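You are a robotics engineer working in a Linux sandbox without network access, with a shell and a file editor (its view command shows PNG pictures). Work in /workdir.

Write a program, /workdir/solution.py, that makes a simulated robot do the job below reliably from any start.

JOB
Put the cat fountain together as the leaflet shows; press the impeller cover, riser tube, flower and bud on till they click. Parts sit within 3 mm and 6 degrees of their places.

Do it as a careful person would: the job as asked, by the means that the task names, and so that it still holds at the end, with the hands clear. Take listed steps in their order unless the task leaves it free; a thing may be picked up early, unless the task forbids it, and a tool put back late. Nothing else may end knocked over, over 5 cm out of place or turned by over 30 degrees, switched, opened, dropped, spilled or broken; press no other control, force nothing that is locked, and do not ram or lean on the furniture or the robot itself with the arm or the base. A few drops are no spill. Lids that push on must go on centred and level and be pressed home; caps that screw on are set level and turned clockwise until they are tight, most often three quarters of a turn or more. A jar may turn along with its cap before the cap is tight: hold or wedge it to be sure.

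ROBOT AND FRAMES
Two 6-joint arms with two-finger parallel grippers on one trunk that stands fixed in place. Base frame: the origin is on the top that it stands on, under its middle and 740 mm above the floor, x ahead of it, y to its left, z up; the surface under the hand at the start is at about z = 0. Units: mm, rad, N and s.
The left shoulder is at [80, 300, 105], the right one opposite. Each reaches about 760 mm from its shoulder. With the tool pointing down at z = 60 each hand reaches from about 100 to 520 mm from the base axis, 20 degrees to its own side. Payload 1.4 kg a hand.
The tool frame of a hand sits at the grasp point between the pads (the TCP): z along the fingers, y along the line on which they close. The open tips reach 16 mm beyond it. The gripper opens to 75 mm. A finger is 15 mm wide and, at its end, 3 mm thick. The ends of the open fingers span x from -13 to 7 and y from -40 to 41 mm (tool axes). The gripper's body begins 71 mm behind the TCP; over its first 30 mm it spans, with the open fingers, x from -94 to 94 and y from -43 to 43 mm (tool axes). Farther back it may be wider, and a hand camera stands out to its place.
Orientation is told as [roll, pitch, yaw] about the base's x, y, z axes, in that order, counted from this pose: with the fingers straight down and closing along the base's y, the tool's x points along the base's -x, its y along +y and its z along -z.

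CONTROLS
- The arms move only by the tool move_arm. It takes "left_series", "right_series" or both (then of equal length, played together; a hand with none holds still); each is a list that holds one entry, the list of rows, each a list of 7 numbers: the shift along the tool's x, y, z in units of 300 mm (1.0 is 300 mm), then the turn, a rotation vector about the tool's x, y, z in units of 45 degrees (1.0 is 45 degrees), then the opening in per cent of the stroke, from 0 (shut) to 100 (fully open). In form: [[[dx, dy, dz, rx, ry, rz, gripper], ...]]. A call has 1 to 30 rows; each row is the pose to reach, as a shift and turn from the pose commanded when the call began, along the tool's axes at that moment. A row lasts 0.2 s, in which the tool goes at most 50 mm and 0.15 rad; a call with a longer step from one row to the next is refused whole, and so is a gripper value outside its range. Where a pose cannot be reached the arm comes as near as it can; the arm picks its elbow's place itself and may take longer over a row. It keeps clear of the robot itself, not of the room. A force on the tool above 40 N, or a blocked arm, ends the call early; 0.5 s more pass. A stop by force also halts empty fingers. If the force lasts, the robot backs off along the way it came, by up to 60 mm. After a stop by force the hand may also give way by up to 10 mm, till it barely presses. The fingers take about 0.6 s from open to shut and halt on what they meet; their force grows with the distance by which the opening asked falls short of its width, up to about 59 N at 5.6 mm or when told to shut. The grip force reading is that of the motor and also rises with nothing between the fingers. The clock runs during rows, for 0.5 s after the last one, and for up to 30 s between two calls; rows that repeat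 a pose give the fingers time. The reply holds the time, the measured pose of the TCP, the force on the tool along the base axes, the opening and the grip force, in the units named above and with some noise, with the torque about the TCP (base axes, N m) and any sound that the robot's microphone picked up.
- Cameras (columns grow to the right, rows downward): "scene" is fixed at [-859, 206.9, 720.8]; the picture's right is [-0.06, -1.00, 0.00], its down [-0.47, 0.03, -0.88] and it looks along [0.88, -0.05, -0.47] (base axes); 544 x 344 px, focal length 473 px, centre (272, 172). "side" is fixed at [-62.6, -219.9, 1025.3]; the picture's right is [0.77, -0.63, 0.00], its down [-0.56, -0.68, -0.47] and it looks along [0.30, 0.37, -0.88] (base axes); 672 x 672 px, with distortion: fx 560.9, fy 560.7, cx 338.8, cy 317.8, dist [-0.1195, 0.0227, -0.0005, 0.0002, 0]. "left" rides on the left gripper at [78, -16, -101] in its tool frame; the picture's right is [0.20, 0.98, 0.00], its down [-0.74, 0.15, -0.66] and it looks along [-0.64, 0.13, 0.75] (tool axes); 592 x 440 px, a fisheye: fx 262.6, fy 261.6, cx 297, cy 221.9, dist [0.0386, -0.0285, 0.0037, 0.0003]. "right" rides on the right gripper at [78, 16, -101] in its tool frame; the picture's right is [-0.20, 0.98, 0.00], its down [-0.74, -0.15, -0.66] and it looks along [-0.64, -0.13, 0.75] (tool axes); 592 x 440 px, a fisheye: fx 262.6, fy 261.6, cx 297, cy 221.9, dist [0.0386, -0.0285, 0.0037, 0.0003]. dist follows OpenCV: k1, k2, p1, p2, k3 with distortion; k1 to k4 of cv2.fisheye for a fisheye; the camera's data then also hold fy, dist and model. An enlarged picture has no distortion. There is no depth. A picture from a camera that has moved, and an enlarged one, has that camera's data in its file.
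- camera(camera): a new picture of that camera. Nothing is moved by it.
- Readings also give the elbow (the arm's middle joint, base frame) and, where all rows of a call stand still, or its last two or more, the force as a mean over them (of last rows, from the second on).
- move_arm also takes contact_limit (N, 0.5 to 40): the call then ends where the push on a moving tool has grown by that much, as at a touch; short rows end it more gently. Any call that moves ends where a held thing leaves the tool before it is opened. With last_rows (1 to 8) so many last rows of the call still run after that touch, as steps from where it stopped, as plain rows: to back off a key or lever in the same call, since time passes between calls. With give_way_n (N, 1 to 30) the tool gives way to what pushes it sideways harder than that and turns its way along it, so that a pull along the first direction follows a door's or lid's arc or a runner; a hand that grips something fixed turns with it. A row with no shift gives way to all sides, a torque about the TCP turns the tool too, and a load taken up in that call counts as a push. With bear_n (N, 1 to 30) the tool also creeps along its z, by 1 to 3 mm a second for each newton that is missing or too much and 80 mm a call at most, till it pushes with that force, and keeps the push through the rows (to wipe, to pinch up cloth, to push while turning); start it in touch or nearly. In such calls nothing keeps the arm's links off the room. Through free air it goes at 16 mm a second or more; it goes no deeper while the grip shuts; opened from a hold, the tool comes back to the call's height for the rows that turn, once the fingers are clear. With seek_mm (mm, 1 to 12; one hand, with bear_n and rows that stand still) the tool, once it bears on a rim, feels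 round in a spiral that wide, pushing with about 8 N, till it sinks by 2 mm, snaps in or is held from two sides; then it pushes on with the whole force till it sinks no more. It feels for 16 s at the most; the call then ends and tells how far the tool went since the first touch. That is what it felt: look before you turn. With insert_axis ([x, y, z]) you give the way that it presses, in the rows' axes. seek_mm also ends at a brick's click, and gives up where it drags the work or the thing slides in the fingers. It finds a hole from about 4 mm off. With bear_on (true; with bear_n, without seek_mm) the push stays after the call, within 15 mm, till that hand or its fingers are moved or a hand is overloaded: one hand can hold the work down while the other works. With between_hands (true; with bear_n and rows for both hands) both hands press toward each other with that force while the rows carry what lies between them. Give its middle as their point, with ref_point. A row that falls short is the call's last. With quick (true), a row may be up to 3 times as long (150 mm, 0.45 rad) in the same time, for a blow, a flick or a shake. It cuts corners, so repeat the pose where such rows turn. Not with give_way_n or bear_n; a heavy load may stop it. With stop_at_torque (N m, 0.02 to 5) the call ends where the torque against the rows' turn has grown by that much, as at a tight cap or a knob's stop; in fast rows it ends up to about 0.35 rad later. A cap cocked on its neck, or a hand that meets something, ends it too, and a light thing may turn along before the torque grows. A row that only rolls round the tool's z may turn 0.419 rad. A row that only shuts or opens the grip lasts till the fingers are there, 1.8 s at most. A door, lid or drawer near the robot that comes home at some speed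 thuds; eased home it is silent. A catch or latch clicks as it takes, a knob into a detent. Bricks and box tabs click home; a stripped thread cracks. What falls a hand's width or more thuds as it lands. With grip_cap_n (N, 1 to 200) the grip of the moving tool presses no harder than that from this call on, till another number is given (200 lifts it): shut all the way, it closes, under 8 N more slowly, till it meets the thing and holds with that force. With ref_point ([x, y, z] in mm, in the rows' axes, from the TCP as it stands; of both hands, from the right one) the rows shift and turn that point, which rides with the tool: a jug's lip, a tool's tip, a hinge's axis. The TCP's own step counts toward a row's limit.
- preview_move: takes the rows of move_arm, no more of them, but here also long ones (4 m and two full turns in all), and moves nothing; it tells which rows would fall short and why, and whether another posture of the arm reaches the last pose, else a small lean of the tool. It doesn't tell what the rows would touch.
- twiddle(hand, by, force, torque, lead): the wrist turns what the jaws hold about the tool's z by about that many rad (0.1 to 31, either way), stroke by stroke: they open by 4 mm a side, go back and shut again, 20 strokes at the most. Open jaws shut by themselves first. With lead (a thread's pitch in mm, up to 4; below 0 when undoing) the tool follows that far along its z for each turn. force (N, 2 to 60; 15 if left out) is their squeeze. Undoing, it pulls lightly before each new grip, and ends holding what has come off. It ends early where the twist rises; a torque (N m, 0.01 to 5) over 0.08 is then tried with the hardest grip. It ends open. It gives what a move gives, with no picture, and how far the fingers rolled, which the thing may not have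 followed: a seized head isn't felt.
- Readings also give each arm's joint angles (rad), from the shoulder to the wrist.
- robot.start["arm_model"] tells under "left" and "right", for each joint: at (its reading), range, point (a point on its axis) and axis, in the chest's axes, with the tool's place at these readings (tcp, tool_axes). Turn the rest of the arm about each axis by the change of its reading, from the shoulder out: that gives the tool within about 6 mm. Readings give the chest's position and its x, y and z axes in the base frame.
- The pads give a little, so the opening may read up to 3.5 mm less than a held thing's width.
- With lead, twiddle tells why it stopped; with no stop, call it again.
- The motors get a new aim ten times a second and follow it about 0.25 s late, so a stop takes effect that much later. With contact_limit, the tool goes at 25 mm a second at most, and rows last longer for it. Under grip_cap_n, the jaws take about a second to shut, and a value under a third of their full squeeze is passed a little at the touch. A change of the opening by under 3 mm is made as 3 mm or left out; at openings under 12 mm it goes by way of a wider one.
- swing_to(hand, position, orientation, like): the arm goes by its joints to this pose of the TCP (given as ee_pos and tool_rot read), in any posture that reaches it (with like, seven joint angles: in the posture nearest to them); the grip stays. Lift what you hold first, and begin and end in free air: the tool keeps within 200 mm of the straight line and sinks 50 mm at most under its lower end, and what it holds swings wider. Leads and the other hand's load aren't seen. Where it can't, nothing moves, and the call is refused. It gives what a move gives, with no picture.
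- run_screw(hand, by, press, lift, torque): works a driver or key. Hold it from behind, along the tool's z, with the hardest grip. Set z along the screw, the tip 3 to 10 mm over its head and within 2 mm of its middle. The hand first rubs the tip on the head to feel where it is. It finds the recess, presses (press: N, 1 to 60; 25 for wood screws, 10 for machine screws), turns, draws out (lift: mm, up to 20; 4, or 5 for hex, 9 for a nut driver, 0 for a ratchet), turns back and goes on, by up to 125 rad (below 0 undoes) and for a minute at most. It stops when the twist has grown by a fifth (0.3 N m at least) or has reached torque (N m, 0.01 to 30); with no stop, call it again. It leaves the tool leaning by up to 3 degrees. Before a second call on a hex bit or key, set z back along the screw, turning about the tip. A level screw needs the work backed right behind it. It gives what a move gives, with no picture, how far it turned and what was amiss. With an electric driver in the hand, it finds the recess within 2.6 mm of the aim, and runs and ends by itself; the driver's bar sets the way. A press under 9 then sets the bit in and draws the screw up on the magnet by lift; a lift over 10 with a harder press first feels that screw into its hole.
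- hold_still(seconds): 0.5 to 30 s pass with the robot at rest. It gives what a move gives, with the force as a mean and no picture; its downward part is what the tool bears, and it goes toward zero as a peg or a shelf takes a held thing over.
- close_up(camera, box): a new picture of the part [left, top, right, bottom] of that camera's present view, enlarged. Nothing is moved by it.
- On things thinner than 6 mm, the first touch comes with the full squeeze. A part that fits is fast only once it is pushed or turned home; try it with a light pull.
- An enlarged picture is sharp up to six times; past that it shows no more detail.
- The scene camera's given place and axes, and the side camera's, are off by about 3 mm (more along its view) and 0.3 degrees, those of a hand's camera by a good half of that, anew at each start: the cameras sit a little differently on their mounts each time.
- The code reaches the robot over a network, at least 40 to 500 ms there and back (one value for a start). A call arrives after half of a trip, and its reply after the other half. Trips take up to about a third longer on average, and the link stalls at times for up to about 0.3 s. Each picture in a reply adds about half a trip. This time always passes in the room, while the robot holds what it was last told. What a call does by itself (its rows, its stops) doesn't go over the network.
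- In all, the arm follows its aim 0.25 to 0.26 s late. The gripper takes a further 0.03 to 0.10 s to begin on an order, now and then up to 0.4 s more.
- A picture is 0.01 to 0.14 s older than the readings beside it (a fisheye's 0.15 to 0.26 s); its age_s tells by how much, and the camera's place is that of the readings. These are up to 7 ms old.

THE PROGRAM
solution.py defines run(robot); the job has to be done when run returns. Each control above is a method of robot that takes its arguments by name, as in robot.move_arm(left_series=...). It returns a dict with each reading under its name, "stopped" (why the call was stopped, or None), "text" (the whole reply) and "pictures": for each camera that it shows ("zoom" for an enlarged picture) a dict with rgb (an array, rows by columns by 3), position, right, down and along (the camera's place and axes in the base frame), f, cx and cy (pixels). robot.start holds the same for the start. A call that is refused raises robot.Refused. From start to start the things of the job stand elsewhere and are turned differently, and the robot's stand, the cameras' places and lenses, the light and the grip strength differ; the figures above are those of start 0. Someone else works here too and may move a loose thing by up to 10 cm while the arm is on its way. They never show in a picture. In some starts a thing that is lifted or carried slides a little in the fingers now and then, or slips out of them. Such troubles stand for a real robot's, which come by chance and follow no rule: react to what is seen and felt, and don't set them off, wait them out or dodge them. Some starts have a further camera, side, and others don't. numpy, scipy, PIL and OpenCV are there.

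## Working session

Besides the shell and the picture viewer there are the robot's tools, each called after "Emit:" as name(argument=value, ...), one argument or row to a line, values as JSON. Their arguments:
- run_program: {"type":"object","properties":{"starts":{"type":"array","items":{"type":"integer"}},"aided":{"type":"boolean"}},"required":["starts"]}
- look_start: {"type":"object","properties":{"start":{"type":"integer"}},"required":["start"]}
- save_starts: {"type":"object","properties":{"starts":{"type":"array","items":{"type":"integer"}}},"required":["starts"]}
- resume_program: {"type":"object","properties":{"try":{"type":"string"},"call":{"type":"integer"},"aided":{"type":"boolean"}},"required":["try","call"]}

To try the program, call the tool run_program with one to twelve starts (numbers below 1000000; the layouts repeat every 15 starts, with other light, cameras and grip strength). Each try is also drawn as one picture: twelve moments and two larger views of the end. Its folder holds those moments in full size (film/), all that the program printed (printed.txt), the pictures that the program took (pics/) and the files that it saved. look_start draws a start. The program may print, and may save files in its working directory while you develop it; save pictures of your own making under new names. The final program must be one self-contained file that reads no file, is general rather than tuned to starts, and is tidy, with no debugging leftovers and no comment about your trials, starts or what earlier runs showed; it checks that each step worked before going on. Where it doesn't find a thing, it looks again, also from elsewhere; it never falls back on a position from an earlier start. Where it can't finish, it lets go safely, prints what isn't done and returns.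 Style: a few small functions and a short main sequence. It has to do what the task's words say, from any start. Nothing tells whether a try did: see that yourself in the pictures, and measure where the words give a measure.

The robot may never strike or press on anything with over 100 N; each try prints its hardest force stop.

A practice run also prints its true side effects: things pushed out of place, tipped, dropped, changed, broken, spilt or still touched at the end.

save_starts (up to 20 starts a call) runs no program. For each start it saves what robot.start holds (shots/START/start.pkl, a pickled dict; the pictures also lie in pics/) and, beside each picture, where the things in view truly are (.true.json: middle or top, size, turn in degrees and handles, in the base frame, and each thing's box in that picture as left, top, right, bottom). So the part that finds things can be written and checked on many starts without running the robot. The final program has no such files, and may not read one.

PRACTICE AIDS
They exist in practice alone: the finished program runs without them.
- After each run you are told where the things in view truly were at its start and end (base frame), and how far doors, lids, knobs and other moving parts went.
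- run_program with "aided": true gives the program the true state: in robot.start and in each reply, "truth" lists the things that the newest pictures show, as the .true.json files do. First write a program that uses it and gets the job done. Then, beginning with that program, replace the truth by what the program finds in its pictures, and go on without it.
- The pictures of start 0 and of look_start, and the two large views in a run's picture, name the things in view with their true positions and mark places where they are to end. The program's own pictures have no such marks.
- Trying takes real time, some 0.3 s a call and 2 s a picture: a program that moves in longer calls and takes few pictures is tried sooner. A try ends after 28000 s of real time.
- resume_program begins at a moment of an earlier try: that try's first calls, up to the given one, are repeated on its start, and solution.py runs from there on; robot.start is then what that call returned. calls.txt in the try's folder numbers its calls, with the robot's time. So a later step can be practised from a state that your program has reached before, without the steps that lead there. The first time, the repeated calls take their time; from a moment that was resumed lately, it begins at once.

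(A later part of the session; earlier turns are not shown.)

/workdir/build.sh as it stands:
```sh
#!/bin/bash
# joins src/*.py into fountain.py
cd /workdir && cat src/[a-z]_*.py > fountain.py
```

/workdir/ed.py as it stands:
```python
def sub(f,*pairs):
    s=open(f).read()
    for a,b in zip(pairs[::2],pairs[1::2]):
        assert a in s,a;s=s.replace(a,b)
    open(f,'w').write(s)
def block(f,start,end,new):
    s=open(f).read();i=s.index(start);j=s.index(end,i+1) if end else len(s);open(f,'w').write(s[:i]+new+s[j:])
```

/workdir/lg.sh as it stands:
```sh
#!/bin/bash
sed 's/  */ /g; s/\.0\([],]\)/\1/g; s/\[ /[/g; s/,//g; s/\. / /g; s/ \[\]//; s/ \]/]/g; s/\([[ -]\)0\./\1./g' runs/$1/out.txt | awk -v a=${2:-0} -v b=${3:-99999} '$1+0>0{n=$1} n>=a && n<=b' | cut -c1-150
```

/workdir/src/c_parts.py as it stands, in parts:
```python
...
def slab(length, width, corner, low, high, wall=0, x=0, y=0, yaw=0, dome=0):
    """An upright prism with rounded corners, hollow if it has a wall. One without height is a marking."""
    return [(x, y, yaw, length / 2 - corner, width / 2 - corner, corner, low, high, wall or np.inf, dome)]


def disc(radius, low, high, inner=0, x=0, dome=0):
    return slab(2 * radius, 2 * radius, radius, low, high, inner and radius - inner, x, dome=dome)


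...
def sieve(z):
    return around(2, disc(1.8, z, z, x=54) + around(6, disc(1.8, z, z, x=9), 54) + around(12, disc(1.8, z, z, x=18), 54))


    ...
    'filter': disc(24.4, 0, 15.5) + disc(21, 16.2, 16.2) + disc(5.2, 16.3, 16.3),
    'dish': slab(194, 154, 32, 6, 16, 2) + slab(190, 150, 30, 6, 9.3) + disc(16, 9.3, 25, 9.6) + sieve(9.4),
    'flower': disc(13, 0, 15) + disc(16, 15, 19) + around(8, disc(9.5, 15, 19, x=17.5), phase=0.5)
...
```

View /workdir/v/a.png

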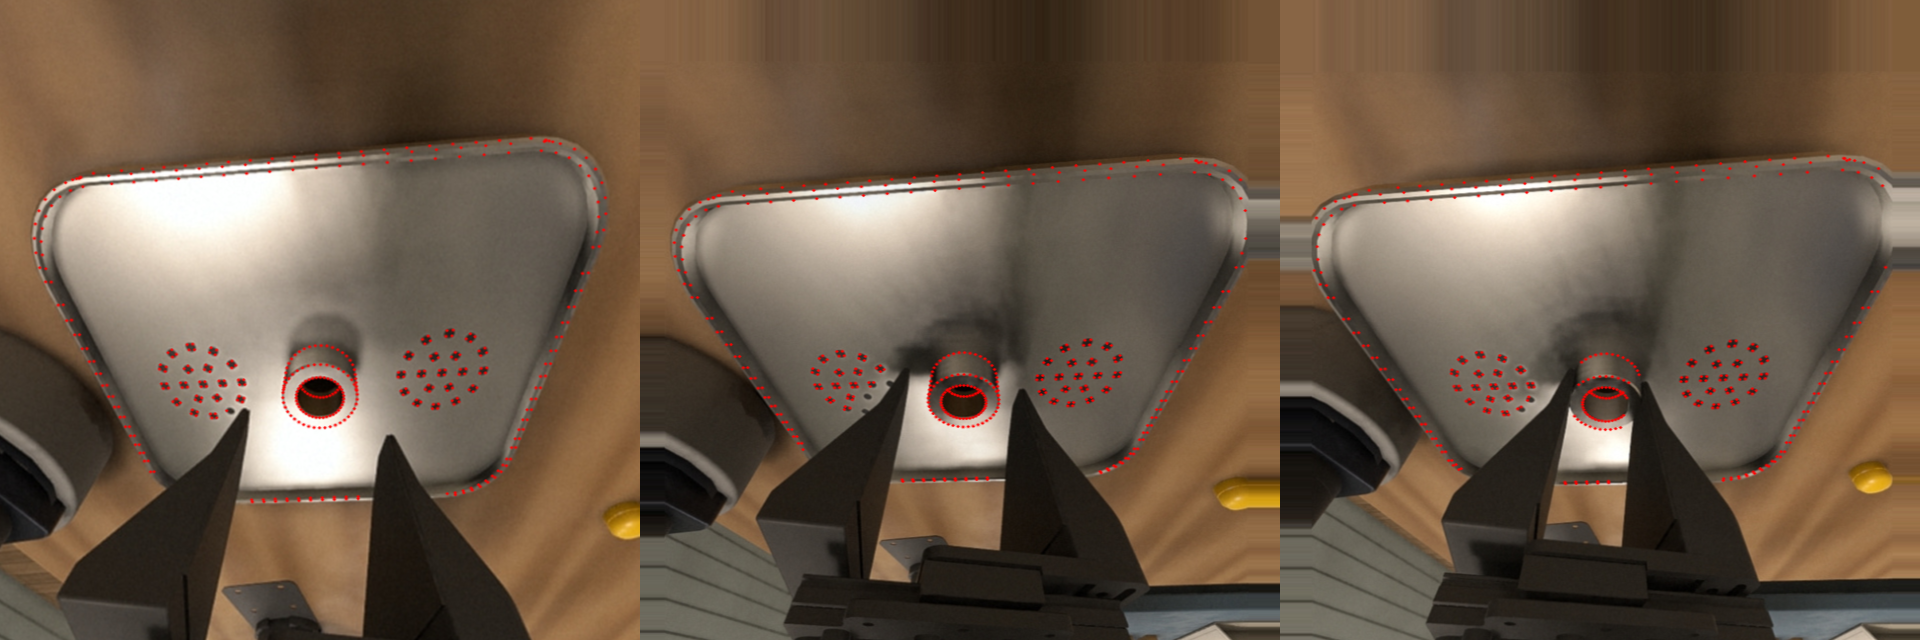

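```bash
cd /workdir && python - <<'E'
from ed import *
sub('src/c_parts.py',"slab(194, 154, 32, 6, 16, 2) + slab(190, 150, 30, 6, 9.3) + disc(16, 9.3, 25, 9.6) + sieve(9.4)","slab(192, 152, 30, 9.1, 16, 2) + slab(194, 154, 31, 6, 9.1) + disc(15.7, 9.1, 25, 10) + sieve(9.2)")
E
./build.sh; echo 025_start35/ck402.pkl > ck.txt
```

```text
(no output)
```

Emit:
resume_program(
  try="025_start35",
  call=402,
  aided=true,
)

```text
start 35: the program ran to its end; ended at 1174 s after 213 calls; force stops 0; side effects: cf dish is still touched; picture: runs/026_start35/film.png
truly, at the start (base frame, mm): fountain basin middle [214.0, 209.0, 48.0], turned -98.0 degrees; fountain pump middle [460.0, 369.0, 22.0], turned 25.0 degrees; pump impeller middle [382.0, 245.0, 14.0], turned 31.0 degrees; sponge sleeve middle [403.0, 685.0, 12.0], turned 78.0 degrees; filter deck middle [308.0, 443.0, 11.0], turned -97.0 degrees; carbon filter middle [408.0, -161.0, 8.0], turned -43.0 degrees; carbon filter middle [360.0, -275.0, 8.0], turned -1.0 degrees; drinking dish middle [164.0, -12.0, 13.0], turned -10.0 degrees; impeller cover middle [413.0, 297.0, 11.0], turned -152.0 degrees; riser tube middle [416.0, 3.0, 53.0], turned -75.0 degrees; flower spout middle [298.0, 592.0, 15.0], turned -20.0 degrees; flower bud middle [334.0, -159.0, 9.0], turned 126.0 degrees; leaflet middle [628.0, 274.0, 133.0], turned -93.0 degrees; drying stand middle [408.0, 34.0, 12.0], turned -75.0 degrees
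truly, at the end (base frame, mm): fountain basin middle [198.0, 216.0, 48.0], turned -94.0 degrees; fountain pump middle [200.0, 236.0, 30.0], turned -94.0 degrees; sponge sleeve middle [201.0, 250.0, 50.0], turned -64.0 degrees; filter deck middle [199.0, 215.0, 77.0], turned -94.0 degrees; carbon filter middle [195.0, 161.0, 78.0], turned 28.0 degrees; carbon filter middle [203.0, 269.0, 78.0], turned -66.0 degrees; drinking dish middle [212.0, 209.0, 140.0], turned 82.0 degrees; impeller cover middle [201.0, 251.0, 49.0], turned 101.0 degrees; riser tube middle [198.0, 215.0, 85.0], turned -64.0 degrees; flower spout middle [298.0, 592.0, 15.0], turned -20.0 degrees; flower bud middle [334.0, -159.0, 9.0], turned 126.0 degrees; drying stand middle [410.0, 33.0, 12.0], turned -74.0 degrees; leaflet middle [628.0, 274.0, 133.0], turned -93.0 degrees
```

```bash
cd /workdir; ./lg.sh 026_start35 415 | grep -v held | sed 's/ moved.*err/ err/' | head -80
```

```text
415 gripped 30.2 [.3 .5 .9]
421 fit dish .77 err [-.1 -.7 1.5] true [304 209 145] 1
422 fit basin .97 err [.2 -1.5 .5] true [214 209 48] 0
423 fit tube .94 err [-.2 -1.1 .9] true [214 209 85] 0
451 dip 0 0 0 [53.1 -19.2 20.2] 16.27 [5.3 -.9 -1.4]
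452 dip 0 0 5 [55 -18.9 18.6] 15.99 [5.2 -1.9 2.6]
454 sink [48.8 -20 14.1] [5.6 -.9 -.2]
456 sink [48.5 -21.1 13.9] [8.7 -3.7 4.2]
457 dip 0 0 9 [55.3 -24.7 7.6] 12.2 [5.8 -2 4.8]
459 sink [39.8 -17 4] [9.9 -2.4 4.5] ['the left upper arm leant on something up to 4 N']
461 sink [42.2 -19.7 3.1] [10 -1.4 5.3] ['the left upper arm leant on something up to 5 N']
463 sink [42.7 -21.6 2.2] [9 -2.8 5.1]
465 sink [42.3 -22.4 .8] [10 -4.3 5.6]
467 sink [40.5 -22.2 -1.3] [9 -2.1 3.5]
469 sink [40.5 -21.8 -2.9] [9.3 -4.4 4.5] ['the left upper arm leant on something up to 4 N']
471 sink [40.6 -21.7 -3.2] [6.3 -2.2 1.4]
472 fit dish .31 err [-.4 -2.5 -.4] true [260 187 134] 9
472 fit dish .69 err [-4.8 -1.3 .9] true [260 187 134] 9
499 dip 0 0 0 [3.8 -3.4 2.8] .49 [-2.1 1.8 4.7]
500 dip 0 0 5 [4 -3.1 2.5] .33 [-1.2 1.6 5.3]
501 dip 0 0 9 [3.7 -3.6 2.7] .32 [-2.3 -2.3 7.4]
502 fit dish .71 err [-1.8 -1.8 .2] true [219 206 139] 0
529 dip 1.2 0 0 [-3.9 1.7 2.6] 1.47 [-2.3 4.9 5.1]
530 dip 1.2 0 5 [-4 1.5 2.2] 1.5 [-2.4 4.1 6.3]
531 dip 1.2 0 9 [-3.3 .9 2.1] 1.39 [-2.5 1.5 5.8]
532 fit dish .69 err [-.4 -1.4 .6] true [211 210 138] 1
559 dip -1.2 0 0 [-4.8 2 2.7] .26 [-5 3.5 4.9]
560 dip -1.2 0 5 [-5 1.9 2.8] .33 [-1.1 3.6 3.2]
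561 dip -1.2 0 9 [-4.5 1.1 2.6] .46 [-3.5 2 2.5]
562 fit dish .69 err [-1.7 -2 0] true [211 211 139] 0
581 dip 0 1.2 0 [-2.3 1.1 2.7] .26 [-3.1 3.1 3.3]
582 dip 0 1.2 5 [-2.4 1.1 2.6] .45 [-1.3 .8 6.8]
583 dip 0 1.2 9 [-2.1 .7 2.5] .53 [-2.7 1.7 3.4]
584 fit dish .71 err [-1.4 -1.5 -.1] true [213 210 139] 0
611 dip 0 -1.2 0 [-4.5 .3 2.5] 1.35 [-3.5 3.4 4.5]
612 dip 0 -1.2 5 [-4.7 .5 2.4] 1.45 [-1.3 2.3 7.7]
613 dip 0 -1.2 9 [-3.6 -.5 2.3] 1.34 [-1.4 4.3 4.8]
614 fit dish .69 err [-1.7 -2.7 .7] true [212 210 138] 1
TROUBLE the dish does not go into its place
```

```bash
cd /workdir && wc -l src/*.py && cat src/a_base.py src/b_arm.py
```

```text
   59 src/a_base.py
  321 src/b_arm.py
  123 src/c_parts.py
  121 src/d_see.py
  180 src/e_plan.py
   93 src/f_find.py
  276 src/g_act.py
 1173 total
"""Puts the cat fountain together, guided by the two hand cameras.

Poses are 4 x 4 matrices in mm. A part's frame lies in the middle of its underside. A hand's frame lies at its TCP,
with z up along the wrist, y along the closing line and the camera on the side of -x.
"""
import collections
import copy
import itertools

import cv2
import numpy as np
from numpy.linalg import inv, norm
from scipy.spatial.distance import cdist
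from scipy.spatial.transform import Rotation


class Trouble(Exception):
    """A step did not work."""


# ---------------------------------------------------------------- geometry

UP = np.array([0, 0, 1.0])


def pose(shift=(0, 0, 0), turn=(0, 0, 0)):
    T = np.eye(4)
    T[:3, :3], T[:3, 3] = cv2.Rodrigues(np.array(turn, float))[0], shift
    return T


def place(x=0, y=0, z=0, yaw=0):
    return pose((x, y, z), (0, 0, yaw))


def twist(T):
    return np.r_[T[:3, 3], Rotation.from_matrix(T[:3, :3]).as_rotvec()]


def apply(T, points):
    return points @ T[:3, :3].T + T[:3, 3]


def unit(v):
    return v / (norm(v, axis=-1, keepdims=True) + 1e-12)


def yaw_of(T):
    return np.arctan2(T[1, 0] - T[0, 1], T[0, 0] + T[1, 1])


def lean_of(T):
    return np.degrees(np.arccos(np.clip(T[2, 2], -1, 1)))


def grid(*axes):
    return np.stack(np.meshgrid(*axes, indexing='ij'), -1).reshape(-1, len(axes)).astype(float)


# ---------------------------------------------------------------- the arms

AXES = np.eye(3)[[2, 1, 1, 1, 0, 2]]
LINKS = np.array([[20, 0, 105], [0, 0, 264], [245, 0, 60], [0, 0, -74], [0, 0, 0], [-44, 0, -166.25]])
LIMITS = np.array([[-2.58, -1.536, -1.536, -3.107, -1.536, -2.06], [2.58, 2.06, 1.483, -0.035, 1.536, 2.06]])
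MASSES = np.array([0, 1.2, 0.85, 0.46, 0.35, 0.35])                # kg, in the middle of each link
SAG = np.radians([0, 0.05, 0.07, 0.3, 1.35, 0]) * 9.81e-3          # rad for each kg mm about a joint
PLAY = np.radians([0.15, 0, 0, 0, 0, 0])                           # between motor and link
STIFFNESS = np.array([80, 80, 80, 10, 10, 10]) * 1e3               # N mm for each rad
FRICTION = np.array([6, 12, 16, 14, 13, 11]) * 1e-3                # rad by which a moving joint trails its aim
ERRORS = np.array([(0, 0.7), (0, 0.7), (0.5, 0.9), (-0.1, 0.2), (-0.9, 0.3), (0, 0.1),   # mean and spread (mm, degrees) of:
                   (0, 0.4), (0.3, 0.4), (-0.5, 0.4), (0.5, 2.5), (0, 1.5), (0, 2.5),    # first place of the TCP, lean of the
                   *[(0, 1.8)] * 3, *[(0, 0.17)] * 3])                                   # foot, joints, mount of the camera
FINGER = [(-16, 6, 3), (-8, 13, 4), (0, 20, 5), (12, 32, 9), (24, 44, 14), (36, 60, 19), (48, 95, 24), (62, 95, 25),
          (82, 95, 25)]                                            # z, far edge, thickness


def chain(q):
    """The hand's pose and the joints' places and axes, in the frame of the arm's foot."""
    T, points, axes = np.eye(4), [np.zeros(3)], []
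    for axis, link, angle in zip(AXES, LINKS, q):
        T = T @ pose(turn=axis * angle)
        T[:3, 3] = apply(T, link)
        points.append(T[:3, 3])
        axes.append(T[:3, :3] @ axis)
    return T, np.array(points), np.array(axes)


def angles(T):
    """The inverse of chain; not a number where the pose lies too far off."""
    wrist = apply(T, -LINKS[5])
    swing = np.arctan2(wrist[1], wrist[0])
    R = place(yaw=-swing) @ T
    pitch = np.arctan2(R[0, 2], R[2, 2])
    x, z = np.hypot(*wrist[:2]) - 20 + 74 * np.sin(pitch), wrist[2] - 105 + 74 * np.cos(pitch)
    cosine = (264 ** 2 + x * x + z * z - LINKS[2] @ LINKS[2]) / (528 * np.hypot(x, z))
    upper = np.arctan2(x, z) - (np.arccos(cosine) if cosine < 1 else np.nan)
    fore = np.arctan2(60, 245) - np.arctan2(z - 264 * np.cos(upper), x - 264 * np.sin(upper))
    return np.array([swing, upper, fore - upper, pitch - fore, -np.arcsin(R[1, 2]), np.arctan2(R[1, 0], R[1, 1])])


def sag(q):
    _, points, axes = chain(q)
    levers = np.cross((points[1:] + points[:-1]) / 2 - points[:-1, None], axes[:, None])[..., 2]
    return SAG * (np.triu(levers) @ MASSES)


def between(a, b, pace=1):
    """Postures from a to b, so close that one row gets from each to the next."""
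    count = 1
    while True:
        steps = np.diff([chain(q)[0] for q in np.linspace(a, b, count + 1)], axis=0)
        size = max(norm(steps[:, :3, 3], axis=1).max() / 46, norm(steps[:, :3, :3], axis=(1, 2)).max() / 0.198) / pace
        if size < 1:
            return list(np.linspace(a, b, count + 1)[1:])
        count = int(count * size) + 1


def finger_points(opening, side):
    return np.array([(x, side * (opening / 2 + y), z) for z, edge, thick in FINGER
                     for x in np.linspace(-6, edge, 2 + edge // 12) for y in (0, thick)])


class Arm:
    """One arm: what it reads, what it was last told, and how far its readings are from the truth."""

    def __init__(self, robot, name):
        self.robot, self.name, self.side = robot, name, 1 if name == 'left' else -1
        self.foot, self.mirror = place(60, 300 * self.side), np.array([self.side, 1, 1, 1, self.side, self.side])
        self.lead, self.kick = np.array([-FRICTION, FRICTION]), 1.6 * FRICTION
        self.grip, self.load, self.grasp, self.held = 75, None, None, None
        self.other, self.parked, self.wood = None, None, None
        self.trailing = np.zeros(6)
        self.read(robot.start)
        self.aim = self.first = self.trailing = self.q
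        self.told_mount = inv(self.foot @ chain(self.q)[0]) @ camera_pose(robot.start['pictures'][name])
        self.correct(np.zeros(len(ERRORS)))

    def correct(self, sizes):
        """Takes on these errors, each given in units of its usual spread."""
        e = (ERRORS[:, 0] + ERRORS[:, 1] * sizes).reshape(6, 3)
        self.offsets, self.mount = np.radians(e[2:4].ravel()), self.told_mount @ pose(e[4], np.radians(e[5]))
        self.base = self.foot @ pose(turn=np.radians(e[1]))
        self.base[:3, 3] += e[0] + (self.foot @ chain(self.first)[0] - self.hand(self.links(self.first)))[:3, 3]

    def read(self, reply):
        turn = Rotation.from_euler('xyz', reply[self.name + '_tool_rot']).as_rotvec()
        joints = np.array(reply[self.name + '_joint angles'])[[0, 1, 3, 4, 5, 6]] - np.radians([0, 0, 90, 90, 90, 0])
        joints *= [-self.side, 1, 1, 1, self.side, self.side]
        finer = angles(inv(self.foot) @ pose(reply[self.name + '_ee_pos'], turn))
        self.q = 0.7 * finer + 0.3 * joints if np.all(abs(finer - joints) < 0.008) else joints
        self.trailing = np.clip(self.trailing, self.q - PLAY, self.q + PLAY)
        self.opening, self.reply = reply[self.name + '_opening'], reply
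        if self.load:
            self.load.pose = self.hand() @ self.held

    def links(self, q=None):
        """The angles of the links for these motor angles, or as they stand now."""
        return self.trailing + sag(self.q) if q is None else q + sag(q)

    def hand(self, links=None):
        """The true pose of the hand."""
        return self.base @ chain((self.links() if links is None else links) + self.offsets)[0]

    def solve(self, T, margin=0.03):
        """The motor angles that truly bring the hand to T, or None."""
        q = angles(inv(self.base) @ T) - self.offsets
        return q - sag(q) if np.all(q > LIMITS[0] + margin) and np.all(q < LIMITS[1] - margin) else None

    def hand_balls(self, opening):
        """Balls (x, y, z, radius) that fill the hand, in its own frame."""
        groups = [(finger_points(opening, 1), 0), (finger_points(opening, -1), 0), (grid((4, 32, 60, 86), (-33, 0, 33), [72]), 11),
                  (grid([44], [0], (105, 135, 166)), 32), (grid((-45, -5), [-8 * self.side], [125]), 20),
                  (apply(self.mount, grid((-16, 0, 16), (-16, 16), (-29, 3))), 0)]
        return np.vstack([np.c_[points, radius + 3 * (points[:, 2] > 5)] for points, radius in groups])

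    def arm_balls(self, q):
        """Balls that fill the arm from the upper arm to the wrist."""
        _, points, axes = chain(q + self.offsets)
        middles = [*np.linspace(points[1], points[2], 7)[3:], *np.linspace(points[2], points[3], 7)[1:], points[4] + 60 * axes[4]]
        return np.c_[apply(self.base, np.array(middles)), [42] * 10 + [48]]

    def swing(self, q):
        """A move by the joints, after which the arm's aim is known exactly."""
        T = self.foot @ chain(q)[0]
        self.read(self.robot.swing_to(hand=self.name, position=T[:3, 3].tolist(),
                                      orientation=Rotation.from_matrix(T[:3, :3]).as_euler('xyz').tolist()))
        self.aim = q

    def send(self, aims, **options):
        """Plays the aims as rows, with more rows between those that lie far apart. Returns the replies' text."""
        rows, text = [q for a, b in zip([self.aim, *aims], aims) for q in between(a, b)], ''
        for k in range(0, len(rows), 30):
            origin = inv(chain(self.aim)[0])
            scale = np.array([-300, 300, -300, -np.pi / 4, np.pi / 4, -np.pi / 4])
            series = [[*map(float, twist(origin @ chain(q)[0]) / scale), float(self.grip / 0.75)] for q in rows[k:k + 30]]
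            self.read(self.robot.move_arm(**{self.name + '_series': [series]}, **options))
            self.aim, text = rows[k:k + 30][-1], text + self.reply['text']
            dropped = self.load and ('left the tool' in text or self.opening < 0.3 * self.grasp.width)
            if dropped or self.reply['stopped']:
                self.aim = self.q if self.reply['stopped'] else self.aim
                self.load = None if dropped else self.load
                raise Trouble(self.reply['stopped'] or 'a part slipped out of the %s hand' % self.name)
        return text

    def follow(self, path, force=0, **options):
        """Goes through these motor angles, with each joint's aim ahead by what its friction takes."""
        path = np.array([self.q, *path])
        steps = np.diff(path, axis=0)
        ways = np.clip(steps / 0.0007, -1, 1)
        leads = self.lead.mean(0) + ways * (self.lead[1] - self.lead[0]) / 2
        aims = path[1:] + leads + np.outer(np.linspace(0, 1, len(path))[1:], self.bearing(force))
        text = self.send([path[0] + 0.8 * leads[0], *aims, *[aims[-1]] * (3 if abs(steps[-1]).max() > 0.04 else 1)], **options)
        if not force:
            moved = (self.q - path[max(len(path) - 4, 0)]) * ways[-1] > 0.0015
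            for j in np.flatnonzero(abs(ways[-1]) == 1):
                k, short = int(ways[-1, j] > 0), path[-1, j] - self.q[j]
                self.lead[k, j] += np.clip(short, -0.006, 0.006) * (0.25 if moved[j] else 0.3)
        return text

    def fingers(self, opening, **options):
        self.grip = opening
        self.send([self.aim] * 2, **options)

    def line(self, goal, step=20):
        """Motor angles along the straight way from here to the goal."""
        start = self.hand()
        way = twist(inv(start) @ goal)
        shares = np.linspace(0, 1, 2 + int(max(norm(way[:3]), 200 * norm(way[3:])) / step))[1:]
        path = [self.solve(start @ pose(*(way * s).reshape(2, 3)), 0) for s in shares]
        if path[-1] is None:
            raise Trouble('the %s arm does not reach' % self.name)
        return [q for q in path if q is not None]

    def levers(self, point):
        """How the point moves, and how the hand turns about the vertical, with each joint."""
        _, points, axes = chain(self.links() + self.offsets)
        axes = axes @ self.base[:3, :3].T
        return np.vstack([np.cross(axes, point - apply(self.base, points[:-1])).T, axes[:, 2]])

    def bearing(self, force):
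        """By how much the aim has to lie ahead for the hand to press straight down with this force."""
        return -force * self.levers(self.hand()[:3, 3])[2] / STIFFNESS

    def rest(self):
        """Brings the aim back to where the joints are, so that their friction holds them."""
        self.send([self.q + self.lead.mean(0)])

    def holding(self, T):
        """The hand's pose with its load at T."""
        return T @ inv(self.held)

    def lacking(self, goal, tip, twisted):
        """The joints' turns that bring the tip (a point of the hand) to where it lies at the goal.

        Foot and elbow move too coarsely to take part, unless the hand would lean without them.
        """
        T, turns = self.hand(), (self.line(goal)[-1] - self.q) * [1, 0, 1, 0, 0, 0]
        miss, levers = np.r_[apply(goal, tip) - apply(T, tip), yaw_of(goal @ inv(T))], self.levers(apply(T, tip))
        turns *= abs(turns) > 0.008
        joints = [1, 3, 4, 5][:3 + (abs(miss[3]) > twisted)]
        turns[joints] = np.linalg.solve(levers[:len(joints), joints], (miss - levers @ turns)[:len(joints)])
        return turns, levers

    def nudge(self, goal, tip, within, twisted=0.1, spare=0):
        """Brings the tip to the goal by short kicks, which friction turns into fine steps.

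        With spare it stays about that far above, from where the shoulder alone takes it to the goal.
        """
        self.rest()
        for count in range(24):
            wanted, levers = self.lacking(goal, tip, twisted)
            wanted[1] += spare / levers[2, 1]
            limits = np.array([0, max(spare / 2, 0.8), 0, within, within, 0]) * (1 + count / 12)
            wanted = np.clip(wanted, -0.04, 0.04) * (abs(wanted) * norm(levers[:3], axis=0) > limits)
            if not wanted.any():
                break
            ways, target = np.sign(wanted), self.q + wanted
            calm = np.where(ways, target + self.lead.mean(0), self.aim)
            self.send([calm + ways * self.kick + np.clip(wanted, -0.01, 0.01), calm])
            short = np.clip(ways * (target - self.q) / (abs(wanted) + 0.001), -1, 1)
            self.kick = np.clip(self.kick + 0.003 * short, FRICTION, 2.5 * FRICTION)

    def stir(self, goal, tip, size, twisted):
        """Lets the shoulder bear down past the goal; with a size, where it is, as the wrist aims ever wider about."""
        wanted, levers = self.lacking(goal, tip, twisted)
        wanted[1] = wanted[1] * (size == 0) - (1 if size else 3) / levers[2, 1] + FRICTION[1]
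        centre = self.q + self.lead.mean(0) + wanted + self.bearing(2 if size else 0.7)
        sway = [np.sin(2 * np.pi * k / np.array([1, 1, 1, 3.1, 4.4, 5.7])) * (FRICTION + size / 200 * min(k / 16, (23 - k) / 3))
                for k in range(24 if size else 0)]
        self.send([*np.linspace(self.aim, centre, 3 if size else 6)[1:], *(centre + step for step in sway), centre])

    def look(self, point=None, radius=0):
        """A picture: the whole view, or a close-up of what lies within the radius of the point."""
        if point is None:
            return View(self, self.robot.camera(camera=self.name)['pictures'][self.name])
        lens = self.robot.start['pictures'][self.name]
        middle = apply(inv(self.hand() @ self.mount), point)
        spots = pixels(lens, middle + radius * unit(grid(*[(-1, 0, 1)] * 3)))
        size = np.array(lens['rgb'].shape[1::-1])
        half = np.clip(np.ptp(spots, axis=0).max() / 2, 40, 170)
        centre = np.clip((spots.min(0) + spots.max(0)) / 2, half, size - half)
        box = [int(v) for v in (*(centre - half), *(centre + half))]
        return View(self, self.robot.close_up(camera=self.name, box=box)['pictures']['zoom'])


# ---------------------------------------------------------------- pictures

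def camera_pose(picture):
    axes = np.array([picture['right'], picture['down'], picture['along']]).T
    return pose(picture['position'], Rotation.from_matrix(axes).as_rotvec())


def bend(lens, angle):
    return np.polyval([*lens['dist'][::-1], 1], angle ** 2)


def pixels(lens, points):
    """Where points of the camera's frame show in its picture."""
    if lens.get('model') == 'fisheye':
        angle = np.arctan2(norm(points[..., :2], axis=-1), points[..., 2])[..., None]
        flat = unit(points[..., :2]) * angle * bend(lens, np.minimum(angle, 1.6))
    else:
        flat = points[..., :2] / np.maximum(points[..., 2:], 1e-3)
    return flat * [lens['f'], lens.get('fy', lens['f'])] + [lens['cx'] - 0.5, lens['cy'] - 0.5]


def rays(lens, spots):
    """The inverse of pixels, for a fisheye."""
    flat = (spots + 0.5 - [lens['cx'], lens['cy']]) / [lens['f'], lens['fy']]
    angle = radius = norm(flat, axis=1, keepdims=True)
    for _ in range(6):
        angle = radius / bend(lens, angle)
    return np.c_[unit(flat) * np.sin(angle), np.cos(angle)]


def sample(image, spots):
    """The image's values at these pixels."""
    flat = spots.reshape(-1, 2).astype(np.float32)
    rows = np.pad(flat, ((0, 1000 - len(flat) % 1000), (0, 0))).reshape(-1, 1000, 2)
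    values = cv2.remap(image, rows, None, cv2.INTER_LINEAR, borderMode=cv2.BORDER_REPLICATE)
    return values.reshape(-1, *image.shape[2:])[:len(flat)].reshape(spots.shape[:-1] + image.shape[2:])


class View:
    """A hand camera's picture with the posture that it was taken in."""

    def __init__(self, arm, picture):
        change = angles(inv(arm.foot) @ camera_pose(picture) @ inv(arm.told_mount)) - arm.q
        self.arm, self.lens, self.rgb = arm, picture, picture['rgb']
        self.links = arm.links() + (0.45 * change if np.all(abs(change) < 0.01) else 0)
        self.pose, self.lines = arm.hand(self.links) @ arm.mount, None
        self.clear = cv2.circle(np.zeros((800, 800), np.uint8), (400, 400), 370, 1, -1)
        body = grid((-8, 95), (-66, 66), (58, 130))
        for block in (body, *(finger_points(arm.opening, side) for side in (1, -1))):
            corners = apply(inv(arm.mount), block)
            cv2.fillConvexPoly(self.clear, cv2.convexHull(np.int32(400 + 200 * corners[:, :2] / corners[:, 2:])), 0)
        self.clear = cv2.erode(self.clear, np.ones((7, 7)))

    def tones(self, blur):
        return cv2.GaussianBlur(np.sqrt(self.rgb.astype(np.float32) + 8), (0, 0), blur)

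    def grain(self):
        """Thin lines where the picture has edges, holding the cosine and sine of twice their direction."""
        if self.lines is None:
            down, right = np.gradient(self.tones(1), axis=(0, 1))
            field = np.dstack([(down ** 2 - right ** 2).sum(2), -2 * (down * right).sum(2)])
            self.lines = field / (cv2.dilate(norm(field, axis=2), np.ones((5, 5))) + 0.015)[..., None]
        return self.lines

    def project(self, points):
        return pixels(self.lens, apply(inv(self.pose), points))

    def shows(self, points):
        """Which of the points lie in the picture and not behind the gripper."""
        local = apply(inv(self.pose), points)
        spots = pixels(self.lens, local)
        framed = np.all((spots > 3) & (spots < np.array(self.rgb.shape[1::-1]) - 4), axis=-1)
        return framed & (sample(self.clear, 400 + 200 * local[..., :2] / np.maximum(local[..., 2:], 1e-3)) > 0)
```

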